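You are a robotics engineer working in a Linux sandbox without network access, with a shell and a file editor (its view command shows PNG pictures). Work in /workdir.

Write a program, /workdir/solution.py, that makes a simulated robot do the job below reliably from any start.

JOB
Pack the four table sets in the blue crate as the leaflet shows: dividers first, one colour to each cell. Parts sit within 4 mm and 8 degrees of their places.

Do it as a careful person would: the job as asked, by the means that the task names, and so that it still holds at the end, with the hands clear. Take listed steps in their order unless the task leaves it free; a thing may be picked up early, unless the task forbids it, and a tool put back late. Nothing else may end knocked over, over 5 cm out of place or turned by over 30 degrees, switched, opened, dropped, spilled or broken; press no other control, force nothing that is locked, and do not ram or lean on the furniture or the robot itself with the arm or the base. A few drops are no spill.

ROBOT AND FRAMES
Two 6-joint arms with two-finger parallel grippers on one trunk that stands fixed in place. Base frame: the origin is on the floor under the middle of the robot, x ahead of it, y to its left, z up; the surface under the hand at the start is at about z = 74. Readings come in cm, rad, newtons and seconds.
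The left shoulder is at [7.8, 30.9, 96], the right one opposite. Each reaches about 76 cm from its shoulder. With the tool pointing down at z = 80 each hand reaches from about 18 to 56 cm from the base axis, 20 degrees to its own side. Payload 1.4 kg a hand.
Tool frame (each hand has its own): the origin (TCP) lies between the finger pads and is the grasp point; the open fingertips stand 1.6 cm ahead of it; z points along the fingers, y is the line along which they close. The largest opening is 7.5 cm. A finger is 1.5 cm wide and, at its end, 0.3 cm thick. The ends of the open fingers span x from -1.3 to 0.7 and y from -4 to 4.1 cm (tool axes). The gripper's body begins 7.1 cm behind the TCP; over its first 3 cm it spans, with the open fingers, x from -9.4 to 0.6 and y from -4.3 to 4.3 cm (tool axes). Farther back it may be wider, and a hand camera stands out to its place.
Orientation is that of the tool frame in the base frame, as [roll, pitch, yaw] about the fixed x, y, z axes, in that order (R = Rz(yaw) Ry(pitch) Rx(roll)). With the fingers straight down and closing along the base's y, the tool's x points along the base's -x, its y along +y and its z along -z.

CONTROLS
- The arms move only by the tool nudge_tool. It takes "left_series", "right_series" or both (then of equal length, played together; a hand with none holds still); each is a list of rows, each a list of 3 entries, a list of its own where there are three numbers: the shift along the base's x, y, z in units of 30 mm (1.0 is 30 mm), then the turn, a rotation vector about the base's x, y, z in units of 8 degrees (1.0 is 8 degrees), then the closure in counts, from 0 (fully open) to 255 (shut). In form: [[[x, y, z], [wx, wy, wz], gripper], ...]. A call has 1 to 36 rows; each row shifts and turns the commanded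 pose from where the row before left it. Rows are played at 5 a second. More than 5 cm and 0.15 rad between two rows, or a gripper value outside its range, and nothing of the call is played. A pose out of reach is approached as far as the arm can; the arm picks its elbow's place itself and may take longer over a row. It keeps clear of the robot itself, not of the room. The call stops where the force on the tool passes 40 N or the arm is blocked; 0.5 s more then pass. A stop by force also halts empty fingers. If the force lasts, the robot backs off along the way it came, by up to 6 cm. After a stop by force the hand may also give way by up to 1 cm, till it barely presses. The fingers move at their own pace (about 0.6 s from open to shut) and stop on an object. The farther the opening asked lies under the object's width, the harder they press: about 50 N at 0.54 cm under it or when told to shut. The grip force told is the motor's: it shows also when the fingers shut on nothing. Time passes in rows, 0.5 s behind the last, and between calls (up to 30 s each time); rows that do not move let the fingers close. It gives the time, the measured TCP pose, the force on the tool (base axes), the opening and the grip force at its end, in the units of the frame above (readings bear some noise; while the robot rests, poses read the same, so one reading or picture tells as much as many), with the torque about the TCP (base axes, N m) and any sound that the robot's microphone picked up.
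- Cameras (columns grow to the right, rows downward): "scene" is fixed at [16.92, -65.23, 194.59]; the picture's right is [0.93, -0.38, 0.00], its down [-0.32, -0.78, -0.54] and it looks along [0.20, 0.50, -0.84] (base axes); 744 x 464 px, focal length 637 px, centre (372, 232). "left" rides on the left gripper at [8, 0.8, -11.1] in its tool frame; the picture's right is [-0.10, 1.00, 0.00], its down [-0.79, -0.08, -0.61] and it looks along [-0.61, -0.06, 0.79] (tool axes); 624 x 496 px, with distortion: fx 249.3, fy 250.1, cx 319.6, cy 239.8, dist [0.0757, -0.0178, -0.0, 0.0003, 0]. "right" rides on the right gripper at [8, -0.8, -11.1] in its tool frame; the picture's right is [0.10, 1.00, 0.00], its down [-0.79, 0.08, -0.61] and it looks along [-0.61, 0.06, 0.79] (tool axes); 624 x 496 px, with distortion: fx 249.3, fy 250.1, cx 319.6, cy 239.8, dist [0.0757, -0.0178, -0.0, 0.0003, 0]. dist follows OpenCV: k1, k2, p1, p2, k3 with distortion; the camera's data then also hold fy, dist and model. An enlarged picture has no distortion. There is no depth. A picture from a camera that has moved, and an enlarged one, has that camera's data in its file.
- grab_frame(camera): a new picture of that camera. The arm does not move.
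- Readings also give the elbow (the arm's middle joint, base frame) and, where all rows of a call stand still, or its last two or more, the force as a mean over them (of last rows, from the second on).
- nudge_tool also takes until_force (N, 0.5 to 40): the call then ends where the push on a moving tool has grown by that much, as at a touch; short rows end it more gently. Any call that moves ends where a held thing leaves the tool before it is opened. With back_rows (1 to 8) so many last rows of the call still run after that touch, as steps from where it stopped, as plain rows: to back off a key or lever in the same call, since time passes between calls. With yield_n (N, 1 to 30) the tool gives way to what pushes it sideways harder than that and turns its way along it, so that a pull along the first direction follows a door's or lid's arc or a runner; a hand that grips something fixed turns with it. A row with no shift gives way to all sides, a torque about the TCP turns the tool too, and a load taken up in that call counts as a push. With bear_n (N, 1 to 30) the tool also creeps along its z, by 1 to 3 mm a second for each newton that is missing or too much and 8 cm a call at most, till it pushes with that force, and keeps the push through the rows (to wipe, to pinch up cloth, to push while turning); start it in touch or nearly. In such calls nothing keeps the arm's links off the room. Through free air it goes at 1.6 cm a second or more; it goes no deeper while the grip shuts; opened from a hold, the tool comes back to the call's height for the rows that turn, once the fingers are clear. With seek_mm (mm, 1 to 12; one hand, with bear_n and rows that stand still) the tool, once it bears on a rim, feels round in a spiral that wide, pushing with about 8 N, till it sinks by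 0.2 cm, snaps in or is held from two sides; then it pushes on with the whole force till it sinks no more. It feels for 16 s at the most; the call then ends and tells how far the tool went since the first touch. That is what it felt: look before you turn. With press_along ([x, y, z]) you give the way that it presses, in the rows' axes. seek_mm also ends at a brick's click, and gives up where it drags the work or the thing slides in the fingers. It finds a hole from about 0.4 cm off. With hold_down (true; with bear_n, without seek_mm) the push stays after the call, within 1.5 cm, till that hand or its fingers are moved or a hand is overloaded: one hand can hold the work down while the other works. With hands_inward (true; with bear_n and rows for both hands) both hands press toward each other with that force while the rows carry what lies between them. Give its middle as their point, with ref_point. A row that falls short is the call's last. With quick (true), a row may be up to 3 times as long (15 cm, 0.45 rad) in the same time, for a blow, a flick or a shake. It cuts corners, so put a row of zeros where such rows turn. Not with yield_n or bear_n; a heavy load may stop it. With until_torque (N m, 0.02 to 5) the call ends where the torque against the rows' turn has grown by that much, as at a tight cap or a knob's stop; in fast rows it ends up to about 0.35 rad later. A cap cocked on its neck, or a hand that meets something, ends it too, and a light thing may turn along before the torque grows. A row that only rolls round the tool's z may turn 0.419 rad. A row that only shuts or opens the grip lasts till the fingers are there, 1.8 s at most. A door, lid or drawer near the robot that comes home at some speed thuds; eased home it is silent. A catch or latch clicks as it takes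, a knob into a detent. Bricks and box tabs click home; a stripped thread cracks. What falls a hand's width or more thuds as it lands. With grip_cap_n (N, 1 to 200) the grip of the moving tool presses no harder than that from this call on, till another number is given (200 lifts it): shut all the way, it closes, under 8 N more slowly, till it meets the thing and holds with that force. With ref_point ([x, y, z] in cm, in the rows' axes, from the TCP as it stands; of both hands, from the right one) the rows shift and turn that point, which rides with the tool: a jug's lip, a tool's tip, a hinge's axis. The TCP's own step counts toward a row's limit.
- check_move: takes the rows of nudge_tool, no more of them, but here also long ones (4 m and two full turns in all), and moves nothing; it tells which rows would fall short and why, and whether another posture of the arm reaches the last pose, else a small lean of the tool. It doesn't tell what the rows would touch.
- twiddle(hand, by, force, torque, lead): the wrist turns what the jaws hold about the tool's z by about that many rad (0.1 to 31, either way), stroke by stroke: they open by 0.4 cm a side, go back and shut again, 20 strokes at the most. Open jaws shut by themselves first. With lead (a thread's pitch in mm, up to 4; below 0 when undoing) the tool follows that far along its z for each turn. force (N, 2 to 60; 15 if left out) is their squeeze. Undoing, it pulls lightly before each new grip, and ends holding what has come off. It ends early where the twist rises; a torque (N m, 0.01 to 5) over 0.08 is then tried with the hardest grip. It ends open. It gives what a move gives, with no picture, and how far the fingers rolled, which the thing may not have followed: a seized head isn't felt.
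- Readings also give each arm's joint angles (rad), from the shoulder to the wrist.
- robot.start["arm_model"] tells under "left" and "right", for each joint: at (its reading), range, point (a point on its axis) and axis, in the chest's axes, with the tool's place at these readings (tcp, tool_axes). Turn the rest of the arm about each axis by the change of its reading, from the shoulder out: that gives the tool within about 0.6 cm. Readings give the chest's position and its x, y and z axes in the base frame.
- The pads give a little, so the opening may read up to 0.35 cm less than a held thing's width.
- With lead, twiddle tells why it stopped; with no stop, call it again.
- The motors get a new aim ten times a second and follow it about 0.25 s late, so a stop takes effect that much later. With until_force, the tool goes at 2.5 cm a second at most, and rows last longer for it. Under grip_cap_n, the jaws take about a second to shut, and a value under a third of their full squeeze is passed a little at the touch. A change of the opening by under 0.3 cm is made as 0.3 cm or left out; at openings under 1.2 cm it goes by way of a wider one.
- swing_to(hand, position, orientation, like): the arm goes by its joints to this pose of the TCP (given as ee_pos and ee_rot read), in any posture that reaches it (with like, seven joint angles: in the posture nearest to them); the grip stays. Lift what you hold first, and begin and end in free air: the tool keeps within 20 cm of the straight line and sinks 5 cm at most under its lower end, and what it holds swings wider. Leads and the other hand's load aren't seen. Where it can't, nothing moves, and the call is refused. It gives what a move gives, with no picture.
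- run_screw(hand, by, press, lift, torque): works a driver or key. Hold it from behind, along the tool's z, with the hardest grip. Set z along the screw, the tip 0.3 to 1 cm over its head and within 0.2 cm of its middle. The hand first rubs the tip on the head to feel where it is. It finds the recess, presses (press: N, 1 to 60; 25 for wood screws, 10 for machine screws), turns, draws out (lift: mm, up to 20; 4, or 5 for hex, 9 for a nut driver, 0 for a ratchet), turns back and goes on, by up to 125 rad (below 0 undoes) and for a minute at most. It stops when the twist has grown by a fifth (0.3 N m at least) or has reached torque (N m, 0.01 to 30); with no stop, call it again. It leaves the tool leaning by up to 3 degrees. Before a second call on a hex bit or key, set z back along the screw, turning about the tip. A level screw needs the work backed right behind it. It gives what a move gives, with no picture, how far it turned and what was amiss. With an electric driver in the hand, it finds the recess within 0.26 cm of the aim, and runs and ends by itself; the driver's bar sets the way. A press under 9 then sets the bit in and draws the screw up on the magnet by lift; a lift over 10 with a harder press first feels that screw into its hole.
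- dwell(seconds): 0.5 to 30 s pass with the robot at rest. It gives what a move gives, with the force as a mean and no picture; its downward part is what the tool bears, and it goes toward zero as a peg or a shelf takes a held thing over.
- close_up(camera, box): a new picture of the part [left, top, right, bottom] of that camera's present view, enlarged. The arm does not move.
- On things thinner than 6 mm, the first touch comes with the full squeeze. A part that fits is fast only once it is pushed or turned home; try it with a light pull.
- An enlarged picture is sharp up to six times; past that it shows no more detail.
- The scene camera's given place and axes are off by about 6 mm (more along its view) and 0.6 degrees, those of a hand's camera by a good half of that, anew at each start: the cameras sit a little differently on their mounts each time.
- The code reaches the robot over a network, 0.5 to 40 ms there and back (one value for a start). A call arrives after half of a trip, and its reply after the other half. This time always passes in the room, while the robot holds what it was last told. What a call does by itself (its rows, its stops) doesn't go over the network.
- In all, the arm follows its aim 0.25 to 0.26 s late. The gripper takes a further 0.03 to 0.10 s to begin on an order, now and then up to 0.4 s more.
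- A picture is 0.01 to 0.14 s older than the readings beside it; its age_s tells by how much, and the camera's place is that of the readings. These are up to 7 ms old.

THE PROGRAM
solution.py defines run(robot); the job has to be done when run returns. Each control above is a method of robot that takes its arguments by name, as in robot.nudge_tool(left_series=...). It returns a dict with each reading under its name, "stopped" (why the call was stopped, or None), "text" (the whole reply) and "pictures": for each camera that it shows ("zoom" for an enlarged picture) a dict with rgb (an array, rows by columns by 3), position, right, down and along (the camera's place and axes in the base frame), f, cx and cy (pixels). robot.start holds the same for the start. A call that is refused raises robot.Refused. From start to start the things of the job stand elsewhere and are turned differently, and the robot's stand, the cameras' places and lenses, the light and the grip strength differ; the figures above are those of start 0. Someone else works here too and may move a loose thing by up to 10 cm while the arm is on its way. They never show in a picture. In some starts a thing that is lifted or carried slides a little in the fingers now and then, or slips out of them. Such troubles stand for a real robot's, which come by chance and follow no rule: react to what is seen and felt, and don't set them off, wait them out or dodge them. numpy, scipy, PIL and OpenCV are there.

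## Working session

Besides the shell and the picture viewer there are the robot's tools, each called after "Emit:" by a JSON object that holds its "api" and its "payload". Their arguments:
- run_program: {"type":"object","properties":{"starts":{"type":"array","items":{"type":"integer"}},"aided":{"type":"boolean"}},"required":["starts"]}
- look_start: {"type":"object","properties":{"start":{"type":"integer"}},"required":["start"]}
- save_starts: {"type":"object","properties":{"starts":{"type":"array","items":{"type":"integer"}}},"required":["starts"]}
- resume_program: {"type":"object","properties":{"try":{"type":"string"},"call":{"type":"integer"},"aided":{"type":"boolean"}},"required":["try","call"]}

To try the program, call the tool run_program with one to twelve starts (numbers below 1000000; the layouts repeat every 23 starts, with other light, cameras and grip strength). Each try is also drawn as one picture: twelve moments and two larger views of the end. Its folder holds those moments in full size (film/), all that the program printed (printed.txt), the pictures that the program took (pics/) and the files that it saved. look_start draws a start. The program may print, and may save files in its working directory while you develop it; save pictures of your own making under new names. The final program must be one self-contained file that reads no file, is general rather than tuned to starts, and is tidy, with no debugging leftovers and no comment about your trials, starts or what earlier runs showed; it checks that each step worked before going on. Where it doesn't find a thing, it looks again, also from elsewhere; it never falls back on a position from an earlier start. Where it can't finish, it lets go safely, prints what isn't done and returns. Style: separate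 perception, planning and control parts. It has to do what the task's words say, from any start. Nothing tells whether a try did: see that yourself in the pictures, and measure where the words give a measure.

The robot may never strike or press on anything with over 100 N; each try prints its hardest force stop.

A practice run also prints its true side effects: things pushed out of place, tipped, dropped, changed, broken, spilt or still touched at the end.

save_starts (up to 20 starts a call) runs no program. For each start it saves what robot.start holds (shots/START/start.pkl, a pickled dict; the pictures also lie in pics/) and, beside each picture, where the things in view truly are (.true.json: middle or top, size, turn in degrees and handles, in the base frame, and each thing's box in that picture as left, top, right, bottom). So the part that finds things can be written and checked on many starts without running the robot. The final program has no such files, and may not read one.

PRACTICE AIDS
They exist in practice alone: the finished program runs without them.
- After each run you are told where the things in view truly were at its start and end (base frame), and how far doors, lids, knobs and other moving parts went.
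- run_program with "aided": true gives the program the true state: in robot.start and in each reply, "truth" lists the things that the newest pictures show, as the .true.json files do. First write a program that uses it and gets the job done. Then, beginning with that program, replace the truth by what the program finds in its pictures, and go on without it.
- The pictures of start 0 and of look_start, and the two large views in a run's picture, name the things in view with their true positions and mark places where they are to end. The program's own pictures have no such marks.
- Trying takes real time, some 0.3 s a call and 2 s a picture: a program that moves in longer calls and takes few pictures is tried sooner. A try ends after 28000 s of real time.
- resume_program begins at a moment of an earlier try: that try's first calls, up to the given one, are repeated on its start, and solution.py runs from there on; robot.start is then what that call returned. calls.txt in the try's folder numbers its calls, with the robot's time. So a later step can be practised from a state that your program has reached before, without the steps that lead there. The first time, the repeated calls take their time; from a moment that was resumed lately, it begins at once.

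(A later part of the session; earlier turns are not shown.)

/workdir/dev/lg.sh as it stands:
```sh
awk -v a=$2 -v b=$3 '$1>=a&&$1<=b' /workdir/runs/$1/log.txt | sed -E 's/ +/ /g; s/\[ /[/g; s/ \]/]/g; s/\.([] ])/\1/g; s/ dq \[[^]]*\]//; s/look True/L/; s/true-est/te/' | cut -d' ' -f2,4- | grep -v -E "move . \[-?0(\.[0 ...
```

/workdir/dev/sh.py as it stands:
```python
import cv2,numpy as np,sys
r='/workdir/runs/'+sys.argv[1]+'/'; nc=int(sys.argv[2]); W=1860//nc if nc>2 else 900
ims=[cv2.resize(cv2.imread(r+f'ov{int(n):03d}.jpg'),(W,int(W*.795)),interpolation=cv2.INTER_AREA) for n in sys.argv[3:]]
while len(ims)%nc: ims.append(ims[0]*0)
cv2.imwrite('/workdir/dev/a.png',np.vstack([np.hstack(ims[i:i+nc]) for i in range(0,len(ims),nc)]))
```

```bash
cd /workdir && cat src/g_task.py
```

```text
# ======================================================================================================
# TASK
# ======================================================================================================

class Scout:
    """Takes the arms through free air, and keeps the world up to date with what their cameras see."""

    def __init__(self, world, rig):
        self.world, self.rig = world, rig
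        self.used = {name: [] for name in HANDS}
        self.clues, self.crate_known = [], False

    def travel(self, hand, q, gap=FULL_GAP):
        """Takes an arm to joint readings; empty fingers take a gap on the way."""
        load = self.world.load_of(hand)
        if not load:
            self.rig.set_gap(hand, gap)
        surroundings = surroundings_of(self.world, [load], [self.world.other(hand)])
        self.rig.fly(hand, plan_path(hand, surroundings, q, hand.gap if load else max(gap, hand.gap), load))

    def park(self, hand, outward=60):
        if np.linalg.norm(hand.reading - folded(outward)) > 0.1:
            self.travel(hand, folded(outward))

    def make_room(self, worker, tools, target):
        """Has the other arm stand clear of a worker's way through some tool poses, with its camera on a target."""
        watcher = self.world.other(worker)
        q = watching_posture(self.world, watcher, worker, [worker.reading_for(tool) for tool in tools], target)
        if q is not watcher.reading:
            self.travel(watcher, q)

    def look(self, cameras, subject=None, target=None, radius=17.0):
        """Takes pictures and updates all that they show. Gives them, and whether the subject was found."""
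        world = self.world
        views = [self.rig.picture(camera, subject.middle if subject else target, radius) for camera in cameras]
        if world.observe(views, world.crate) is False:
            matched, shown = world.agreement(views, world.crate)
            if matched < 0.45 * (shown - 20):
                self.crate_known = False
                raise Setback('the crate is not where it was')
        for thing, view in itertools.product(world.things, views):
            if thing not in (subject, world.crate):
                world.take_in(view, thing)
        for view in views if subject else ():
            world.reconsider(view, subject)
        return views, subject and world.observe(views, subject)

    def confirm(self, thing, *camera_sets):
        """Gives the first pictures that show a thing. If none does and no hand has it, it counts as lost."""
        for cameras in camera_sets:
            views, seen = self.look(cameras, thing)
            if seen and not self.world.miscoloured(views, thing):
                return views
        if not thing.holder:
            self.lose(thing)
        raise Setback(f'the {thing} is not where it was')

    def lose(self, thing):
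        self.clues.insert(0, thing.middle)
        self.world.things.remove(thing)
        self.world.shake(thing.middle)

    def find_crate(self):
        for camera, *turns in LOOKOUTS:
            for outward, name in sorted(zip(turns, HANDS), reverse=True):
                self.park(self.world.hands[name], outward)
            self.crate_known = any(self.world.discover_crate(self.rig.picture(camera, pose[:3, 3], 22))
                                   for pose in self.world.crate_candidates(self.rig.picture(camera))[:2])
            if self.crate_known:
                return
        raise Setback('the crate was not found')

    def scan(self, name, spots):
        """Views of spots on the table, each from a new posture of a hand, and one by the scene camera.

        Each comes with its camera's pose relative to the crate, which outlasts later corrections."""
        world, hand, records = self.world, self.world.hands[name], []
        self.park(world.other(hand))
        for spot in spots:
            q = viewpoint(hand, surroundings_of(world), spot, self.used[name])
            if q is not None:
                self.used[name].append(q)
                self.travel(hand, q)
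                view, = self.look([name])[0]
                world.see_jaws(view)
                records.append((view, inverse(world.crate.pose) @ view.pose))
        view, = self.look(['scene'], target=np.mean(spots, axis=0) + 3 * Z, radius=20)[0]
        return records + [(view, inverse(world.crate.pose) @ view.pose)]

    def discover(self, records, wanted, centre=None):
        for view, local in records:
            view.pose = self.world.crate.pose @ local
        self.world.discover([view for view, _ in records], wanted, centre)

    def calibrate(self, name):
        """Learns an arm's errors from views of the crate."""
        crate = self.world.crate
        self.scan(name, [crate.pose[:3, 3]] * 3)
        matched, shown = self.world.agreement([self.rig.picture(name)], crate)
        if matched < 0.75 * max(shown, 50):
            raise Setback(f'the {name} camera does not show the crate where it should be')

    def survey(self, wanted):
        """Calibrates the arms and finds the parts beside the crate."""
        crate, records = self.world.crate, []
        for name, side in SIDE.items():
            self.calibrate(name)
            records += self.scan(name, crate.pose[:3, 3] + SURVEY_SPOTS * (1, side, 1))
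        self.discover(records, wanted)

    def search(self, wanted):
        """Looks for missing parts: where they were last seen, near their like, and then all over the table."""
        world = self.world
        clues = self.clues[:world.missing(wanted).total()]
        centres = clues + [clue + 13 * offset for clue in clues for offset in circle(3)]
        centres += [thing.middle for kind, _ in world.missing(wanted) for thing in world.of_kind(kind)]
        centres += [world.crate.middle + y * Y for y in (-35, 35, 0)]
        for area in apart(np.array([shift(x, y, TABLE_Z) for x, y, _ in centres]), 12, 8):
            if world.missing(wanted):
                records = self.scan('left' if area[1, 3] > 0 else 'right', apply(area, 4 * circle(3)))
                self.discover(records, wanted, area[:3, 3] if clues else None)

    def look_over(self):
        """Sees whether the table sets have stayed where they were put."""
        world, target = self.world, self.world.crate.middle + 4 * Z
        for hand in world.hands.values():
            self.make_room(hand, [hand.pose], target)
        views, _ = self.look(CAMERAS, target=target, radius=20)
        for kind in ('spoon', 'cup', 'bowl', 'dish'):
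            for thing in world.of_kind(kind):
                world.observe(views, thing)


SURVEY_SPOTS = np.array([(0, 20, 0), (6, 32, 0), (-8, 38, 0), (0, 44, 0)])
CAMERAS = ('scene',) + HANDS


class Handler:
    """Takes parts and sets them down."""

    def __init__(self, world, rig, scout):
        self.world, self.rig, self.scout = world, rig, scout
        self.vacated = []

    def pick(self, thing, hold):
        """Takes a thing from where it stands, or from the other hand."""
        hand, grasp, rig, giver = hold.hand, hold.grasp, self.rig, thing.holder
        reach, way = inverse(thing.slack_pose) @ hold.tool, way_out(hold.tool, grasp)

        def tool_as_seen():
            seen = thing.slack_pose @ reach
            distance, angle = np.linalg.norm(twist_between(hold.tool, seen).reshape(2, 3), axis=1)
            if angle > 30 * DEG or (distance + 6 * angle > 1.2 and not giver and NO_HOLD
                                    is Router(self.world, thing).best_hold(hand, grasp, [seen], grasp.entry_gap)):
                raise Setback(f'the {thing} stands otherwise than it seemed')
            return seen

        if thing.kind == 'spoon':
            self.scout.look(['scene'], thing)
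        rig.get_in_step(hand)
        self.scout.travel(hand, hand.reading_for(moved(hold.tool, grasp.standoff * way)), grasp.entry_gap)
        self.scout.confirm(thing, HANDS if giver else [hand.name], CAMERAS)
        tool = tool_as_seen()
        rig.line(hand, moved(tool, (grasp.standoff - 1) * way), moved(tool, 0.4 * way))
        rig.expect(hand, hand.reading_for(tool), 1.3)
        self.scout.look([hand.name] + ['scene'] * (not thing.round or not thing.upright), thing)
        tool = tool_as_seen()
        rig.aim(hand, [Z], np.eye(4), apply(tool, [Z]), (0.1, 0.1, 0.1))
        rig.lower(hand, Z, apply(tool, Z)[2], 0.12)
        if (sag := tool[2, 3] - hand.pose[2, 3]) > 0.45:
            rig.hoist(hand, Z, sag - 0.1)
        rig.expect(hand, hand.reading_for(tool), 0.8)
        rig.grip(hand, 0)
        if hand.empty or hand.gap > grasp.entry_gap - 0.7:
            raise Setback(f'the fingers have not closed on the {thing}')
        # The fingers square the thing between them, but leave it as it is along their pads.
        held = from_twist(twist_between(hand.pose, thing.pose @ reach) * (1, 0, 1, 0, 1, 0)) @ inverse(grasp.holding)
        if giver:
            given = thing.grasp
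            rig.grip(giver, given.exit_gap)
            self.attach(thing, hold, held)
            rig.withdraw(giver, given)
        else:
            self.draw_out(thing, hold, held)

    def attach(self, thing, hold, held):
        """Believes a thing to be held. An upright cup, gripped across its rim, has hardly moved."""
        share = 0.16 if thing.kind == 'cup' and thing.upright else 1.0
        thing.grasp = hold.grasp
        self.world.put(thing, hold.hand.pose @ held, share * held_spread(thing, held), hold.hand)

    def draw_out(self, thing, hold, held):
        """Lifts a thing off its place. If the arm sags, it has stuck and its tray hangs on it, so it is put back."""
        hand, carrier, stand = hold.hand, thing.parent, thing.slack_pose
        pocketed = thing.upright and not thing.round
        free = stand @ inverse(held) if pocketed and thing.kind == 'spoon' else eased(thing, hand.pose)
        slide = (free - hand.pose)[:3, 3] * (thing.kind == 'divider')
        self.world.drag(carrier, free[:3, 3], 0.7 * slide, 0.03 if thing.round else 0.2 + 0.3 * np.linalg.norm(slide))
        if thing.upright and not thing.in_crate:
            self.vacated.append((thing.kind, self.world.tracker.leave_behind(thing)))
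        self.attach(thing, hold, held)
        if np.linalg.norm(free - hand.pose) > 0.15:
            self.rig.line(hand, free, stride=0.5)
        self.rig.line(hand, lifted := moved(free, LIFT * way_up(thing, free)))
        if hand.pose[2, 3] < lifted[2, 3] - (1.2 if pocketed else 2.0):
            self.rig.line(hand, free, stride=0.7)
            self.let_go(thing, stand, carrier)
            raise Setback(f'the {thing} has stuck')

    def let_go(self, thing, pose, carrier):
        hand = thing.holder
        self.rig.grip(hand, thing.grasp.exit_gap)
        self.world.put(thing, pose, resting_spread(pose, *SETTLING[thing.kind]), carrier)
        if not thing.upright:
            self.world.tracker.restart(thing, loose_spread(thing.shape, 0.3))
        self.rig.withdraw(hand, thing.grasp)

    def check_hold(self, thing, cameras):
        """Sees how a thing now sits in the fingers. True if the pictures tell it."""
        _, seen = self.scout.look(cameras, thing, radius=13 if thing.kind == 'spoon' else 17)
        if thing.holder.empty and not seen:
            raise Setback(f'the {thing} has left the fingers')
        return seen

    def hand_over(self, thing, goal):
        """Passes a thing to the other hand. Gives the hold with which that one will set it down at a goal."""
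        giver, taker = thing.holder, self.world.other(thing.holder)
        self.check_hold(thing, [giver.name, 'scene'])
        router = Router(self.world, thing)
        meeting = router.meeting(giver, thing.grasp, router.receivable(taker, goal))
        if meeting is None:
            raise Setback(f'the {thing} cannot be handed over')
        self.scout.make_room(giver, [meeting.giving], meeting.giving[:3, 3])
        self.scout.travel(giver, giver.reading_for(meeting.giving))
        self.check_hold(thing, HANDS)
        self.pick(thing, meeting.put._replace(tool=thing.pose @ meeting.taking))
        if meeting.put.tool is not None:
            self.scout.make_room(taker, [meeting.put.tool], goal.pose[:3, 3] + 4 * Z)
        return meeting.put

    def put_down(self, thing, goal, hold):
        hand, grasp, halfway = hold.hand, hold.grasp, shift(*stagger(self.world, thing, goal) / 2)
        seat = min((Frame(halfway @ spin @ grasp.release, goal) for spin in symmetries(thing)),
                   key=lambda seat: np.linalg.norm(twist_between(tool_for(thing, seat.pose), hold.tool)[3:]))
        self.scout.travel(hand, hand.reading_for(tool_for(thing, seat.pose, LIFT)))
        self.scout.make_room(hand, [hold.tool], goal.pose[:3, 3] + 4 * Z)
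        self.check_hold(thing, [hand.name] if thing.round else HANDS)
        if thing.round or tilt_of(seat.pose) > 45 * DEG:
            self.set_down(thing, seat)
        elif thing.kind == 'spoon':
            self.insert_spoon(thing, seat)
        else:
            self.insert_divider(thing, seat)
        self.let_go(thing, seat.pose @ inverse(grasp.release), goal.parent)
        views = self.scout.confirm(thing, HANDS, CAMERAS)
        for vessel in stack_at(self.world, goal)[1:]:
            self.world.observe(views, vessel)

    def dip(self, thing, seat, points, targets, tolerances, depth):
        """Aims points of a held thing at targets in a seat's axes, and lowers the first by a depth past its target."""
        held = apply(thing.local, points)
        self.rig.aim(thing.holder, held, seat.pose, np.array(targets), tolerances)
        self.rig.lower(thing.holder, held[0], apply(seat.pose, targets[0])[2] - depth, 0.2 + 0.2 * depth)

    def insert_divider(self, thing, seat):
        """Dips the near end into its slot, sets it against the wall, and lets the far end down into its own slot.

        An end that has drifted beside its slot is next aimed against that drift."""
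        hand, rim = thing.holder, Crate.HEIGHT - Crate.FLOOR
        toward = np.sign(seat.pose[:3, 0] @ (arm_base(hand.name) - seat.pose[:3, 3]))
        ends, depths, drifts = np.array([12.7 * toward * X, -12.7 * toward * X]), np.zeros(2), np.zeros(2)

        def hold_ends_at(near, far, past):
            slanted = seat.pose @ shift(past * toward) @ turn('y', toward * (far - near) / 25.4)
            self.rig.line(hand, tool_for(thing, slanted, (near + far) / 2), stride=0.7)

        def depths_and_misses():
            self.check_hold(thing, CAMERAS)
            x, y, z = apply(inverse(seat.pose) @ thing.pose, ends).T
            return (rim - z) * (abs(x) > 12.1) * (abs(y) < 0.4), np.clip(y, -0.25, 0.25)

        for aside in (0, 0, 0, 0.13, -0.13) * 2:
            if depths[0] < 0.25:
                hold_ends_at(rim + 0.5, rim + 2.3, -0.2)
                self.check_hold(thing, CAMERAS)
                self.dip(thing, seat, ends, ends + (-0.2 * toward, aside - drifts[0], rim),
                         [(0.12, 0.045, 0.1), (9, 0.12, 99)], 0.8)
                depths, misses = depths_and_misses()
                drifts[0] += 0.6 * (misses[0] - aside)
            if depths[0] >= 0.25:
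                hold_ends_at(rim - 1.0, rim + 0.6, 0.1)
                self.check_hold(thing, CAMERAS)
                for height, leeway, depth in ((0.25, 0.1, 0), (0.1, 0.05, 1.0)):
                    targets = ends[::-1] + [(0.1 * toward, aside - drifts[1], rim + height), 2.7 * Z]
                    self.dip(thing, seat, ends[::-1], targets, [(0.15, leeway, 0.1), (9, 0.15, 99)], depth)
                depths, misses = depths_and_misses()
                drifts[1] += 0.6 * (misses[1] - aside)
            if min(depths) >= 0.25:
                hold_ends_at(-0.5, -0.5, 0)
                depths, _ = depths_and_misses()
            if min(depths) > rim - 1.0:
                return
        raise Setback(f'the {thing} does not go into its slots')

    def insert_spoon(self, thing, seat):
        hand, rim = thing.holder, Crate.POCKET_TOP - Crate.FLOOR
        for x, y in ((0, 0), (0, 0), (0.25, 0), (-0.25, 0), (0, 0.25), (0, -0.25)):
            self.rig.line(hand, tool_for(thing, seat.pose, rim + 0.7))
            self.check_hold(thing, CAMERAS)
            self.dip(thing, seat, [0 * Z], [(x, y, rim)], (0.06, 0.06, 0.1), 0.9)
            if (inverse(seat.pose) @ thing.pose)[2, 3] < rim - 0.45:
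                self.rig.line(hand, tool_for(thing, seat.pose, 1.8), tool_for(thing, seat.pose), stride=0.7)
                seen = self.check_hold(thing, HANDS)
                if seen and ground_distance(thing, seat) < 0.6 and (thing.pose - seat.pose)[2, 3] < 1.2:
                    return
            self.world.tracker.loosen(thing, held_spread(thing, thing.local) / 4)
        raise Setback(f'the {thing} does not go into its pocket')

    def set_down(self, thing, seat):
        self.rig.line(thing.holder, tool_for(thing, seat.pose, 5.5), tool_for(thing, seat.pose, 0.8))
        self.check_hold(thing, CAMERAS)
        for leeway in (0.15, 0.19, math.inf):
            self.dip(thing, seat, [0 * Z], [0 * Z], (0.08, 0.08, 0.1), 0.03)
            if ground_distance(thing, seat) < leeway:
                return
            self.rig.hoist(thing.holder, thing.local[:3, 3], 0.6)

    def set_aside(self, thing):
        """Gets rid of a held thing that can't be packed."""
        hand = thing.holder
        self.scout.park(self.world.other(hand))
        tool = landing(self.world, thing)
        if tool is None:
            raise Setback(f'there is no room to set the {thing} down')
        self.scout.travel(hand, hand.reading_for(moved(tool, LIFT * Z)))
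        self.rig.line(hand, tool)
        self.let_go(thing, thing.pose, self.world.carrier_at(thing.middle))

    def get_clear(self):
        """Takes both hands into free air after a setback, and forgets a thing that has left the fingers."""
        self.rig.call('dwell', seconds=1.0)
        for hand in self.world.hands.values():
            self.rig.get_in_step(hand)
            load = self.world.load_of(hand)
            if not load and hand.grip_force > 10:
                self.rig.grip(hand, min(FULL_GAP, hand.gap + 1.5))
            if hand.pose[2, 3] < CRUISING_Z - 2:
                self.world.mishaps.append(hand.pose)
                self.rig.line(hand, moved(hand.pose, LIFT * (Z if load else way_out(hand.pose))))
            if load and hand.empty and not self.scout.look([hand.name], load)[1]:
                self.scout.lose(load)


def tool_for(thing, pose, height=0.0):
    """The tool's pose that holds a thing at some height above a pose."""
    return moved(pose @ inverse(thing.local), height * Z)


class Packer:
    """Works through the leaflet until every place is seen to be filled."""
    ATTEMPTS, SETBACKS = 8, 25

    def __init__(self, robot):
        self.world = World(robot.start)
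        self.rig = Rig(robot, self.world)
        self.scout = Scout(self.world, self.rig)
        self.handler = Handler(self.world, self.rig, self.scout)
        self.steps, self.latest, self.setbacks = [], None, 0

    @property
    def places(self):
        return [place for step in self.steps for place in step]

    @property
    def wanted(self):
        return Counter((place.kind, place.colour) for place in self.places)

    def attempt(self, action, *arguments):
        """Runs an action. After a setback, says so and gets the hands clear. True if it worked."""
        try:
            action(*arguments)
            return True
        except Setback as setback:
            print(f'Setback: {setback}.')
        self.setbacks += 1
        self.world.unsettle()
        for _ in range(3):
            with contextlib.suppress(Setback):
                self.handler.get_clear()
                break
        return False

    def sits_well(self, thing, place):
        """A vessel that has just been set down has to leave a margin, and be centred on the one under it too."""
        if place is self.latest and place.attempts < 4 and thing.round:
            stacked = place.pose @ shift(*stagger(self.world, thing, place))
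            return max(misfit(thing, place.pose), misfit(thing, stacked)) < 0.65 + 0.07 * place.attempts
        return misfit(thing, place.pose) < 1

    def occupant(self, place):
        return next((thing for thing in self.world.of_kind(place.kind, place.colour)
                     if not thing.holder and self.sits_well(thing, place)), None)

    def open_places(self):
        """The empty places for a part in hand, or else of the first step that has any.

        If the upper divider is home, so is the lower."""
        held = [thing.kind for thing in self.world.loads]
        steps = self.steps[2:] if self.occupant(self.places[1]) else self.steps
        steps = sorted(steps, key=lambda step: step[0].kind not in held)
        return next(filter(None, ([place for place in step if not self.occupant(place)] for step in steps)), [])

    def unpacked(self, kind, colour=None):
        packed = [self.occupant(place) for place in self.places]
        return [thing for thing in self.world.of_kind(kind, colour) if thing not in packed]

    def choose(self, places):
        """The next errand toward filling some places, or None."""
        kind, errands = places[0].kind, []
        for colour in dict.fromkeys(place.colour for place in places):
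            errands += share_out(self.world, self.unpacked(kind, colour),
                                 [place for place in places if place.colour == colour],
                                 self.rests_for(kind), self.free_spots())
        return most_urgent([errand for errand in errands if errand.route.take])

    def free_spots(self):
        """The spots on the trays from which a dish or a bowl has gone."""
        spots = [spot for kind, spot in self.handler.vacated if kind in ('dish', 'bowl')]
        return unoccupied(spots, self.world.things, 10)

    def rests_for(self, kind):
        """The free places where a thing of some kind can stand for a while."""
        places = unoccupied([place for place in self.places if place.kind == kind], self.world.of_kind(kind), 4)
        if kind == 'spoon':
            return [Frame(place.local @ flip, place.parent) for place in places for flip in FLIPS]
        return {'divider': [], 'dish': self.free_spots()}.get(kind, self.free_spots() + places)

    def carry(self, thing, route):
        _, take, put, stop = route
        self.scout.make_room(take.hand, [hold.tool for hold in (take, put) if hold.hand is take.hand],
                             stop.pose[:3, 3] + 4 * Z)
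        if not thing.holder:
            self.handler.pick(thing, take)
        if put.hand is not take.hand:
            put = self.handler.hand_over(thing, stop)
        if put.tool is not None:
            self.handler.put_down(thing, stop, put)

    def uncover(self, place):
        """Moves the vessels of later steps off a place, onto free spots."""
        for vessel in stack_at(self.world, place):
            if ORDER.index(vessel.kind) > ORDER.index(place.kind):
                route = Router(self.world, vessel).to_any(self.free_spots())
                if not route.take:
                    raise Setback(f'the {vessel} is in the way')
                self.carry(vessel, route)

    def fill_one(self, places):
        if not self.scout.crate_known:
            self.scout.find_crate()
        for place in places:
            self.uncover(place)
        missing = self.world.missing(self.wanted)
        if any(missing[place.kind, place.colour] for place in places):
            self.scout.search(self.wanted)
        thing, self.latest, route = self.choose(places) or (None, places[0], None)
        self.latest.attempts += 1
        if thing is None:
            for doubtful in self.unpacked(places[0].kind):
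                if not doubtful.holder:
                    self.scout.lose(doubtful)
            raise Setback(f'no {places[0].colour} {places[0].kind} is within reach')
        self.carry(thing, route)
        if route.stop is not self.latest and (route := Router(self.world, thing).best_route(self.latest)).take:
            self.carry(thing, route)

    def get_bearings(self):
        self.world.forget()
        for name, hand in self.world.hands.items():
            self.world.see_jaws(self.rig.picture(name))
            self.rig.get_in_step(hand)
        self.scout.find_crate()
        self.steps = leaflet_steps(self.world.crate)
        self.scout.survey(self.wanted)
        self.scout.search(self.wanted)

    def stand_back(self):
        for thing in self.world.loads:
            self.handler.set_aside(thing)
        for hand in sorted(self.world.hands.values(), key=lambda hand: -hand.pose[2, 3]):
            self.scout.park(hand, 20)

    def persist(self, action):
        return any(self.attempt(action) for _ in range(3))

    def fill_all(self):
        """Fills places until a look over the crate shows none empty, or until trying has become hopeless."""
        while (places := self.open_places()) and self.setbacks < self.SETBACKS:
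            if max(place.attempts for place in places) >= self.ATTEMPTS:
                break
            self.attempt(self.fill_one, places)
            if not self.open_places():
                self.persist(self.scout.look_over)

    def pack(self):
        if not self.persist(self.get_bearings):
            print('Nothing is packed: the crate was not found.')
            return
        self.fill_all()
        self.persist(self.stand_back)
        left = [f'{place.colour} {place.kind}' for place in self.places if not self.occupant(place)]
        print('Not packed: ' + ', '.join(left) + '.' if left else 'All parts are packed.')


def run(robot):
    Packer(robot).pack()
```

```bash
cd /workdir && sh dev/lg.sh 033_start246 557 592 200; sh dev/lg.sh 033_start246 623 642 200
```

```text
557 move r [-14.3 -10.56 13.14] miss [0.8 -0.4 -0.1] F [5 1 5] 7.5
557 PICK wspo12 left cost 0.0 [46.28 -18.12 74.47] off 0.3 tilt 62 lean -3 elbow 1.17
558 look None s:0/0,0/0 | d [0 0 0 0 0 0] 
560 move l [-13.22 -38.51 3.95] miss [-0 -1 1.6] F [-11 9 1] 4.0
561 L l:0/0,38/42 | d [5.6 3.3 -0.6 -0.5 -1.7 5] 
562 move l [0.06 0.42 -6.28] miss [2.3 -0.5 3.4] F [1 0 3] 4.0
564 L l:0/0,52/73 s:0/0,21/29 | d [-1.5 -4.2 -0.2 -1.8 0.2 0.8] 
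565 move l [-0.16 -0.48 0.55] miss [0.1 0.1 0] F [1 -1 2] 4.0
566 move l [-0.22 0.2 -1.43] miss [0.2 -0.4 1] F [-1 2 3] 4.0
567 grip 0 -> 0.94 59.6
569 move l [0.17 0.06 6.48] miss [-8 8.6 -34.4] F [-1 -1 -11] 0.92
570 move l [0.97 -0.8 -3.03] miss [-5.4 4.3 0.2] F [-1 4 6] 0.92
571 grip 3.6 -> 3.62 0.0
572 move l [0.35 0.44 7.18] miss [-1.1 -1 2.2] F [0 -2 -4] 3.62
572 SETBACK the white spoon has stuck
575 PICK gspo16 left cost 0.4 [40.44 -18.98 74.45] off 0.3 tilt 70 lean -3 elbow 1.55
576 L s:0/0,36/53 | d [8.2 5.6 -0.2 1.6 2.4 7] 
578 move l [-5.37 -1.95 -1.04] miss [-0 -1.6 4.1] F [7 -6 -2] 4.02
579 L l:0/0,36/43 | d [-1.1 3.9 -2 0.1 -1.7 -2.1] 
580 move l [-0.33 0.46 -6.52] miss [1 -0.1 1.1] F [-1 1 3] 4.02
582 L l:0/0,55/71 s:0/0,0/0 | d [-0.8 0.5 -0.2 -2.1 1 2.2] 
583 move l [-0.05 0.05 -0.31] miss [-0 0.1 0.5] F [-1 2 4] 4.02
584 grip 0 -> 0.9 60.2
585 move l [-0.23 0.89 -0.06] miss [2.8 0.2 0.4] F [2 -3 4] 0.88
586 move l [-0.01 0.25 6.47] miss [-8.4 9.3 -32.3] F [0 0 -9] 0.88
587 move l [0.84 -1.05 -3.17] miss [-6.1 -0.1 1.1] F [-7 10 8] 0.88
588 grip 3.6 -> 3.58 0.0
589 move l [0.12 0.98 7.14] miss [-1.4 0.5 1] F [-2 0 -4] 3.58
589 SETBACK the green spoon has stuck
623 move r [-5.52 -22.23 19.91] miss [2.6 -0.3 1.8] F [6 0 4] 7.5
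623 PICK wspo12 left cost 0.0 [45.64 -18.13 74.33] off 0.3 tilt 52 lean -3 elbow 1.10
624 L s:0/0,36/48 | d [-1.3 -0.8 0 2 -1.1 -1.6] 
626 move l [3.86 -55.18 -0.5] miss [0.2 -0.4 1.2] F [-10 10 -1] 4.02
627 L l:0/0,36/55 | d [-0.3 -0.2 0.1 2.9 -0.8 0.1] 
628 move l [-0.55 0.23 -6.09] miss [1.1 -0.1 1.5] F [2 1 3] 4.02
630 L l:0/0,45/72 s:0/0,0/0 | d [-4.2 -8 0.8 5.8 4.1 -4.6] 
631 move l [0.02 -1.23 1.07] miss [-0.4 -0.1 -0.6] F [2 0 2] 4.02
632 move l [-0.21 0.2 -1.41] miss [0.5 -0.9 3] F [-1 1 4] 4.02
633 move l [-0.05 0.05 -0.31] miss [-0 0 -0.4] F [0 1 4] 4.02
634 grip 0 -> 0.88 60.1
635 move l [-0.13 1.13 -0.15] miss [1.9 -0.3 1.9] F [9 -9 -4] 0.86
636 move l [0.01 0.22 6.38] miss [-7.5 6.5 -24.8] F [-1 0 -9] 0.84
637 move l [0.73 -0.72 -4] miss [-7.3 2 1.1] F [-2 4 7] 0.84
638 grip 3.6 -> 3.54 0.1
639 move l [-0.12 1.52 7.01] miss [-2.1 0.3 1.6] F [-2 0 -5] 3.54
639 SETBACK the white spoon has stuck
642 PICK gspo14 left cost 2.3 [51.46 -18.09 74.48] off 0.3 tilt 70 lean -3 elbow 0.81
```

```bash
cd /workdir && cat src/f_control.py
```

```text
# ======================================================================================================
# CONTROL
# ======================================================================================================

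class Setback(Exception):
    """A move or a step did not work out. It may be tried again."""


class Drive:
    """Commands for one arm. Friction makes each joint rest short of its command, so the command leads the goal."""
    LEAST_TURN = 0.0012

    def __init__(self, hand):
        self.hand, self.command, self.closure = hand, hand.reading, 0
        self.heading = np.zeros(6)
        self.friction = np.ones((2, 6))

    def usual_lead(self, q):
        torques = abs(gravity_torques(self.hand.name, q))
        return np.array([4.5, 2.0, 6.0, 8.5, 9.0, 9.0]) / 1000 + torques * np.array([0, 2.0, 2.0, 7.0, 10.0, 0]) / 1000

    def commands_along(self, path):
        """The commands under which the readings follow a path. A joint that is to stay is eased off."""
        commands, reached, lead = [], self.hand.reading, self.command - self.hand.reading
        limit = self.usual_lead(reached) * np.where(abs(path - reached).max(axis=0) > self.LEAST_TURN, 2.5, 0.5)
        lead = np.clip(lead, -limit, limit)
        for q in path:
            moving = abs(q - reached) > self.LEAST_TURN
            self.heading = np.where(moving, np.sign(q - reached), self.heading)
            needed = self.usual_lead(q) * np.where(self.heading > 0, *self.friction)
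            sticking = self.heading * lead - abs(q - self.hand.reading) / 4
            lead, reached = np.where(moving, [self.heading * np.maximum(needed, sticking), q], [lead, reached])
            commands.append(within_limits(reached + lead))
        return commands

    def learn(self, before):
        """Learns the friction from how far the joints that have just moved rest behind their command."""
        q = self.hand.reading
        share = np.clip(self.heading * (self.command - q) / self.usual_lead(q), 0.3, 2.5)
        for row, sign in zip(self.friction, (1, -1)):
            row += 0.25 * (share - row) * ((self.heading == sign) & (sign * (q - before) > 0.004))

    def rows(self, commands, stride):
        """Rows for nudge_tool that pass through the commands, moving by about stride in each."""
        poses = [tool_at(self.hand.name, q) for q in [self.command] + commands]
        steps = [np.linalg.norm(twist_between(*pair).reshape(2, 3), axis=1) for pair in zip(poses, poses[1:])]
        lengths = np.cumsum([0] + [max(distance, 32 * angle) + 1e-6 for distance, angle in steps])
        count = math.ceil(lengths[-1] / stride) + min(3, int(1.5 * lengths[-1] / stride))
        paces = np.minimum(np.minimum(np.arange(1, count + 1) / 2, np.arange(count, 0, -1) ** 1.5 / 6), 1)
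        rows, last = [], poses[0]
        for length in np.cumsum(paces) / paces.sum() * lengths[-1]:
            q = [np.interp(length, lengths, joint) for joint in np.transpose([self.command] + commands)]
            pose = tool_at(self.hand.name, q)
            rows.append([((pose[:3, 3] - last[:3, 3]) / 3).tolist(),
                         (rotation_vector(pose @ inverse(last)) / (8 * DEG)).tolist(), self.closure])
            last = pose
        self.command = commands[-1]
        return rows

    def pause(self, count):
        return [[[0, 0, 0], [0, 0, 0], self.closure]] * count


class Rig:
    """The robot's controls, in terms of true poses."""

    def __init__(self, robot, world):
        self.robot, self.world = robot, world
        self.drives = {hand: Drive(hand) for hand in world.hands.values()}
        self.lenses = {camera: (np.array(picture['rgb'].shape[1::-1]), picture['f'], (picture['cx'], picture['cy']))
                       for camera, picture in robot.start['pictures'].items()}

    def call(self, control, **arguments):
        try:
            reply = getattr(self.robot, control)(**arguments)
        except self.robot.Refused as refusal:
            raise Setback(f'{control} was refused: {refusal}') from refusal
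        self.world.read(reply, {hand: drive.command for hand, drive in self.drives.items()})
        return reply

    def picture(self, camera, target=None, radius=0.0):
        """A new view without distortion: the whole field, or enlarged round a target."""
        size, focal, centre = self.lenses[camera]
        middle, half = size / 2, size / 2
        if target is not None:
            point = apply(inverse(self.world.cameras[camera].pose), target)
            half = half * np.clip(radius * focal / point[2] / half[1], 1 / 6, 1)
            middle = np.clip(point[:2] / point[2] * focal + centre, half, size - half)
        reply = self.robot.close_up(camera=camera, box=np.concatenate([middle - half, middle + half]).round(2).tolist())
        return self.world.view(camera, reply['pictures']['zoom'])

    def get_in_step(self, hand):
        """Makes the arm's command known anew, by sending the arm to where it is. Rows only add to that command."""
        command = within_limits(hand.reading)
        pose = tool_at(hand.name, command)
        with contextlib.suppress(Setback):
            self.call('swing_to', hand=hand.name, position=pose[:3, 3].tolist(),
                      orientation=Rotation.from_matrix(pose[:3, :3]).as_euler('xyz').tolist())
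            self.drives[hand].command = command

    def play(self, hand, rows):
        for first in range(0, len(rows), 36):
            reply = self.call('nudge_tool', **{f'{hand.name}_series': rows[first:first + 36]})
            if reply['stopped']:
                for drive in self.drives.values():
                    drive.command = drive.hand.reading
                raise Setback(reply['stopped'])
            if 'out of reach' in reply['text']:
                raise Setback(f'the {hand.name} arm has fallen short')

    def follow(self, hand, path, stride):
        """Moves along joint readings and waits till the arm rests."""
        drive = self.drives[hand]
        self.play(hand, drive.rows(drive.commands_along(path), stride) + drive.pause(3))

    def fly(self, hand, path):
        """Moves briskly through free air, where the joints' lag tells their friction."""
        before = hand.reading
        self.follow(hand, path, 3.6)
        self.expect(hand, path[-1], 2.2)
        self.drives[hand].learn(before)

    def line(self, hand, *goals, stride=1.5):
        """Moves the tool straight from pose to pose."""
        path = []
        for start, end in zip((hand.pose,) + goals, goals):
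            twist = twist_between(start, end)
            count = math.ceil(max(np.linalg.norm(twist[:3]), 20 * np.linalg.norm(twist[3:])) / 0.4 + 1e-9)
            path += [hand.reading_for(start @ from_twist(twist * k / count)) for k in range(1, count + 1)]
        self.follow(hand, path, stride)

    @staticmethod
    def expect(hand, q, tolerance):
        """Makes sure that nothing has kept the tool from where some joint readings put it."""
        if np.linalg.norm((tool_at(hand.name, q) - tool_at(hand.name, hand.reading))[:3, 3]) > tolerance:
            raise Setback(f'the {hand.name} hand has met something')

    def withdraw(self, hand, grasp):
        """Draws open fingers off a part."""
        self.line(hand, moved(hand.pose, (grasp.standoff + 0.7) * way_out(hand.pose, grasp)))

    def aim(self, hand, points, frame, targets, tolerances):
        """Trims the wrist till the shoulder alone can lower points that ride with the tool onto their targets.

        The wrist makes the finest steps. Targets and their tolerances are given along the axes of a frame."""
        weights, reluctance = 1 / np.ravel(tolerances), np.diag([1e4, 0, 1e4, 10, 10, 30])
        for patience in np.linspace(1, 2, 8):
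            rates = np.vstack([frame[:3, :3].T @ hand.rates(point) for point in points]) * weights[:, None]
            misses = (targets - apply(inverse(frame) @ hand.pose, points)).ravel() * weights
            trim = np.linalg.solve(rates.T @ rates + reluctance ** 2, rates.T @ misses) * (0, 0, 0, 1, 1, 1)
            if abs(rates @ trim).reshape(-1, 3)[:, :2].max() < patience:
                break
            self.follow(hand, [trimmed := hand.reading + trim], 3.0)
            self.expect(hand, trimmed, 1.0)

    def hoist(self, hand, point, rise):
        """Raises a point that rides with the tool, by the shoulder alone."""
        self.follow(hand, [hand.reading + rise / hand.rates(point)[2, 1] * np.eye(6)[1]], 0.6)

    def lower(self, hand, point, height, tolerance):
        """Takes a point that rides with the tool down to a height, in two pushes at most."""
        for _ in range(2):
            above = apply(hand.pose, point)[2] - height
            if above > tolerance:
                self.hoist(hand, point, -above)

    def set_gap(self, hand, gap):
        """Sets the opening that the fingers take in the next move."""
        self.drives[hand].closure = round(255 * (1 - gap / FULL_GAP))

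    def grip(self, hand, gap):
        """Eases the arm off whatever it presses on, and then moves the fingers."""
        drive = self.drives[hand]
        easing = drive.rows(drive.commands_along([hand.reading]), 3.0)
        self.set_gap(hand, gap)
        self.play(hand, easing + drive.pause(2))
```

```bash
cd /workdir && cat src/b_shapes.py
```

```text
# ------------------------------------------------------------------------------------------------------
# Shapes. The origin of a thing is the middle of its foot, with z up.
# ------------------------------------------------------------------------------------------------------

BEAD_RADIUS = 0.15

# How an edge looks: the border of a colour, a step into shade, the rim of a glazed face, or a bead.
BORDER, SHADE, GLAZE, BEAD = range(4)
# Points on visible edges, each with the outward normal of the plane through the edge and the eye, and with its look.
Outline = namedtuple('Outline', 'points normals looks')


def joined(outlines):
    return Outline(*(np.concatenate(column) for column in zip(*outlines)))


def part_of(outline, kept):
    return Outline(*(column[kept] for column in outline))


def box(x, y, z):
    return np.array(list(itertools.product(x, y, z)), float)


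def circle(count):
    angles = np.arange(count) * 2 * math.pi / count
    return np.stack([np.cos(angles), np.sin(angles), np.zeros(count)], axis=1)


def turned(profile):
    return np.concatenate([radius * circle(28) + z * Z for radius, z in profile])


def behind(points, triangles, slack):
    """Which points lie more than slack behind a triangle, as seen from the origin."""
    first, second, third = triangles.transpose(1, 0, 2)
    duals = np.stack([np.cross(second, third), np.cross(third, first), np.cross(first, second)])
    volumes = (duals[0] * first).sum(axis=1)
    weights = (duals / np.where(abs(volumes) < 1e-9, np.inf, volumes)[:, None]) @ points.T
    distances = np.linalg.norm(points, axis=1)
    return ((weights > 0).all(axis=0) & (weights.sum(axis=0) * (distances - slack) > distances)).any(axis=0)


class Solid:
    """A convex body."""

    def __init__(self, points):
        hull = ConvexHull(points)
        self.corners = points[hull.vertices]
        self.low, self.high = points.min(axis=0), points.max(axis=0)
        self.planes = np.unique(hull.equations.round(5), axis=0)
        self.triangles = points[hull.simplices]
        normals = hull.equations[:, :3]
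        self.creases = [(points[np.delete(hull.simplices[face], k)], normals[[face, other]])
                        for (face, k), other in np.ndenumerate(hull.neighbors)
                        if face < other and normals[face] @ normals[other] < 0.9999]

    def crease_points(self, spacing):
        """Points along the edges, with the edge's direction and the normals of its two faces."""
        for (start, end), faces in self.creases:
            count = math.ceil(np.linalg.norm(end - start) / spacing)
            for i in range(count):
                yield start + (end - start) * (i + 0.5) / count, unit(end - start), faces

    def distance(self, points, limit):
        """The distance to the nearest point, up to a limit; negative if a point is inside."""
        near = points[((points > self.low - limit) & (points < self.high + limit)).all(axis=1)]
        return (near @ self.planes[:, :3].T + self.planes[:, 3]).max(axis=1).min(initial=limit)


class Shape:
    """A union of convex bodies. Faces that are seen more obliquely than by the angle gloss only mirror the room.

    The cloud of points covers the edges, or the faces of a bulky shape. A ridged one shows its upright edges."""

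    def __init__(self, pieces, look=BORDER, bulky=False, gloss=0.0, ridged=False):
        self.solids, self.look, self.gloss = [Solid(piece) for piece in pieces], look, gloss
        self.corners = np.concatenate([solid.corners for solid in self.solids])
        self.triangles = np.concatenate([solid.triangles for solid in self.solids])
        creases = [entry for solid in self.solids for entry in solid.crease_points(0.45)]
        self.edge_points, self.edge_directions, self.edge_faces = (np.array(column) for column in zip(*creases))
        square = abs(self.edge_faces.prod(axis=1)).sum(axis=1) < 0.01
        self.ridges = ridged & square & (abs(self.edge_directions[:, 2]) > 0.999)
        points = np.concatenate([self.corners, self.surface_points(400) if bulky else self.edge_points])
        self.cloud = points[np.unique((points / 0.3).round(), axis=0, return_index=True)[1]]
        self.middle = (self.corners.min(axis=0) + self.corners.max(axis=0)) / 2
        self.radius = np.linalg.norm(self.corners - self.middle, axis=1).max()

    def outline(self, eye):
        rays = self.edge_points - eye
        facing = np.einsum('nfi,ni->nf', self.edge_faces, unit(rays))
        rim = (facing.min(axis=1) < -self.gloss) & (facing.max(axis=1) > -self.gloss)
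        rim |= self.ridges & (facing.max(axis=1) < -0.3)
        rim &= abs((unit(rays) * self.edge_directions).sum(axis=1)) < 0.97
        normals = unit(np.cross(self.edge_directions[rim], rays[rim]))
        normals *= np.sign((normals * self.edge_faces[rim].sum(axis=1)).sum(axis=1))[:, None]
        free = ~behind(rays[rim] + 0.05 * normals, self.triangles - eye, -1e3) | (facing[rim].max(axis=1) < 0)
        return Outline(self.edge_points[rim][free], normals[free], np.full(free.sum(), self.look))

    def surface_points(self, count):
        """Points spread evenly over the surface."""
        random = np.random.default_rng(0)
        sides = self.triangles[:, 1:] - self.triangles[:, :1]
        areas = np.cumsum(np.linalg.norm(np.cross(sides[:, 0], sides[:, 1]), axis=1))
        chosen = self.triangles[np.searchsorted(areas, (np.arange(count) + 0.5) / count * areas[-1])]
        return np.einsum('nk,nki->ni', random.dirichlet([2, 2, 2], count), chosen)


class Vessel(Shape):
    """A dish, bowl or cup: a turned wall, given as (radius, height) pairs, under a beaded rim."""

    def __init__(self, wall, rim):
        self.wall = np.array(wall, float)
        self.rim_radius, self.rim_z = rim
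        profile = wall[:-1] + [(self.rim_radius + BEAD_RADIUS, self.rim_z + BEAD_RADIUS / 2)]
        super().__init__([turned(profile)])
        self.silhouette = Shape([turned(wall), turned(rim + BEAD_RADIUS * circle(8)[:, :2])], GLAZE).outline

    def rim_points(self, count):
        return self.rim_radius * circle(count) + self.rim_z * Z

    def outline(self, eye):
        """The bead's middle line. From below, the wall hides its far side."""
        points, side = self.rim_points(72), np.sign(eye[2] - self.rim_z)
        normals = side * unit(np.cross(points - eye, np.cross(Z, points)))
        free = np.full(72, True) if side > 0 else ~behind(points - eye, self.triangles - eye, 1.0)
        return Outline(points[free], normals[free], np.full(free.sum(), BEAD))


class Walls(Shape):
    """Thin upright walls. Their cloud also covers their upper faces, so that no grasp is planned astride one."""

    def __init__(self, pieces, gloss=0.0):
        super().__init__(pieces, gloss=gloss)
        top = self.cloud[self.cloud[:, 2] > self.corners[:, 2].max() - 0.01]
        self.cloud = np.concatenate([self.cloud] + [top[row % 2::2] - 0.3 * row * Z for row in range(1, 9)])


class Crate(Walls):
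    """The crate, with a slot in the middle of each wall and a pocket in each corner."""
    HALF, HEIGHT, FLOOR, CELL, POCKET, POCKET_TOP = 13.1, 4.6, 0.4, 6.475, 11.05, 3.4

    def __init__(self):
        wall = box((self.HALF - 0.3, self.HALF), (-self.HALF, self.HALF), (0, self.HEIGHT))
        slot = box((12.0, 12.8), (-0.5, 0.5), (0, self.HEIGHT))
        pocket = apply(shift(self.POCKET, self.POCKET) @ turn('z', 45 * DEG),
                       box((-0.6, 0.6), (-0.95, 0.95), (0, self.POCKET_TOP)))
        floor = box((-self.HALF, self.HALF), (-self.HALF, self.HALF), (0, self.FLOOR))
        super().__init__([floor] + [apply(turn('z', quarter * 90 * DEG), piece)
                                    for quarter in range(4) for piece in (wall, slot, pocket)])

    def outline(self, eye):
        """The outer side of the walls' rounded tops."""
        rounding, sides = 0.12, []
        for outward in circle(4):
            along = np.cross(Z, outward)
            points = ((self.HALF - rounding) * outward + (self.HEIGHT - rounding) * Z
                      + np.linspace(-12.5, 12.5, 44)[:, None] * along)
            normals = unit(np.cross(points - eye, along))
            if eye @ outward > self.HALF + 0.06 * eye[2]:
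                sides.append(Outline(points + rounding * (0.87 * outward + 0.5 * Z), normals, np.full(44, SHADE)))
            else:
                sides.append(Outline(points + rounding * normals, normals, np.full(44, BORDER)))
        return joined(sides)


def divider_shape(bridge):
    """A strip along x; bridge is the range of heights that its notch leaves standing."""
    sides = (-0.15, 0.15)
    return Walls([box((-12.7, -0.21), sides, (0, 4.2)), box((0.21, 12.7), sides, (0, 4.2)),
                  box((-0.21, 0.21), sides, bridge)], gloss=0.12)


def spoon_shape():
    """A spoon that stands on its handle, with its hollow toward -x."""
    ring = np.roll(circle(20), 1, axis=1)
    head = np.concatenate([ring * (0, width, length) + (depth, 0, 10.2)
                           for depth, width, length in ((-0.2, 1.9, 2.4), (0.0, 1.9, 2.4), (0.9, 1.1, 1.3))])
    neck = np.concatenate([box((-0.2, 0.2), (-0.55, 0.55), (7.0,)), box((-0.2, 0.2), (-0.78, 0.78), (8.0,))])
    return Shape([box((-0.2, 0.2), (-0.55, 0.55), (0, 7.0)), neck, head], GLAZE, ridged=True)


CRATE = Crate()
DIVIDERS = {'yellow': divider_shape((0, 2.1)), 'red': divider_shape((2.1, 4.2))}
SHAPES = {'crate': CRATE, 'spoon': spoon_shape(),
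          'dish': Vessel([(3.0, 0), (4.47, 1.2), (5.12, 2.2)], (5.05, 2.25)),
          'bowl': Vessel([(2.1, 0), (3.4, 1.2), (4.05, 2.4), (4.42, 4.5)], (4.365, 4.65)),
          'cup': Vessel([(1.54, 0), (2.58, 1.8), (2.78, 5.5)], (2.75, 5.65))}


def loop(corners, count):
    """Evenly spaced points round a polygon."""
    corners = np.vstack([corners, corners[:1]])
    lengths = np.cumsum(np.linalg.norm(np.diff(corners, axis=0, prepend=corners[:1]), axis=1))
    return np.transpose([np.interp(np.arange(count) / count * lengths[-1], lengths, axis) for axis in corners.T])


# The line round each part that shows as an edge from nearly every side.
SPOON_SIDE = np.array([(0, 0.55, 0), (0, 0.55, 7.0), (0, 0.8, 8.0), (0, 1.65, 9.0), (0, 1.9, 10.2), (0, 1.65, 11.4),
                       (0, 0.65, 12.5)])
BRIMS = {'spoon': loop(np.vstack([SPOON_SIDE, SPOON_SIDE[::-1] * (1, -1, 1)]), 36),
         'divider': loop(box((-12.7, 12.7), (0,), (0, 4.2))[[0, 1, 3, 2]], 44),
         **{kind: SHAPES[kind].rim_points(28) for kind in ('dish', 'bowl', 'cup')}}

# A finger's sections from its tip back: z, the x of its slanted side, and the y of its inner and outer face.
FINGER_SECTIONS = ((1.51, -0.58, 0.03, 0.26), (0.0, -1.91, 0.03, 0.54), (-1.2, -2.97, 0.1, 0.77),
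                   (-2.65, -4.3, 0.19, 1.38), (-4.35, -6.8, 0.27, 2.09), (-5.1, -9.4, 0.3, 2.4),
                   (-6.1, -9.4, 0.3, 2.45))
FINGER_FRONT, FULL_GAP = 0.49, 7.5


def finger_shape(sign, sections, margin=0.0):
    """The finger on one side of the tool's y, with the jaws shut."""
    slices = [box((back - margin, FINGER_FRONT + margin), (sign * (inner - margin), sign * (outer + margin)),
                  (z + margin,)) for z, back, inner, outer in sections]
    return Shape([np.concatenate(pair) for pair in zip(slices, slices[1:])])


FINGERS = {sign: finger_shape(sign, FINGER_SECTIONS) for sign in (-1, 1)}
FINGER_COVERS = {sign: finger_shape(sign, FINGER_SECTIONS, 0.15) for sign in (-1, 1)}
PALM = Shape([box((-9.6, 0.8), (-4.5, 4.5), (-8.8, -6.1)), box((-7.4, -1.4), (-3, 3), (-19.5, -8.8))], bulky=True)
HAND_CAMERA = {hand: Shape([box((7.2, 10.6), (0.9 * side - 1.4, 0.9 * side + 1.4), (-13.9, -10.5)),
                            box((-1.4, 7.2), (-0.5 * side, 1.3 * side), (-14.5, -11.7))])
               for hand, side in SIDE.items()}
ARM_LINKS = [Shape([np.concatenate(parts)], bulky=True) for parts in (
    [box((-4.5, 4.5), (-5, 5), (-4, UPPER_ARM + 4.5))],
    [box((-4, 5), (-4.5, 4.5), (-4, 9.5)), box((28,), (-3.5, 3.5), (2.5, 9.5))],
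    [box((-3,), (-3.5, 3.5), (-3, 5)), box((4, 11), (-3.5, 3.5), (-3.5, 10))])]
SHELF = (-8.0, 18.0), (-44.5, 44.5), (81.0, 88.0)
TRUNK = Shape([box(*SHELF), np.concatenate([3.3 * circle(8) + (-4, 0, z) for z in (88, 145)]),
               box((-8, 3), (-10, 10), (143, 153))])
```

```bash
cd /workdir && ls runs/033_start246 | grep -E "ov5[5-9]" | tr '\n' ' '; python3 dev/sh.py 033_start246 3 561 563 564 576 581 629 2>&1 | tail -3
```

```text
ov550.jpg ov555.jpg ov556.jpg ov558.jpg ov561.jpg ov563.jpg ov564.jpg ov576.jpg ov579.jpg ov581.jpg ov582.jpg ov594.jpg ov597.jpg ov599.jpg 
```

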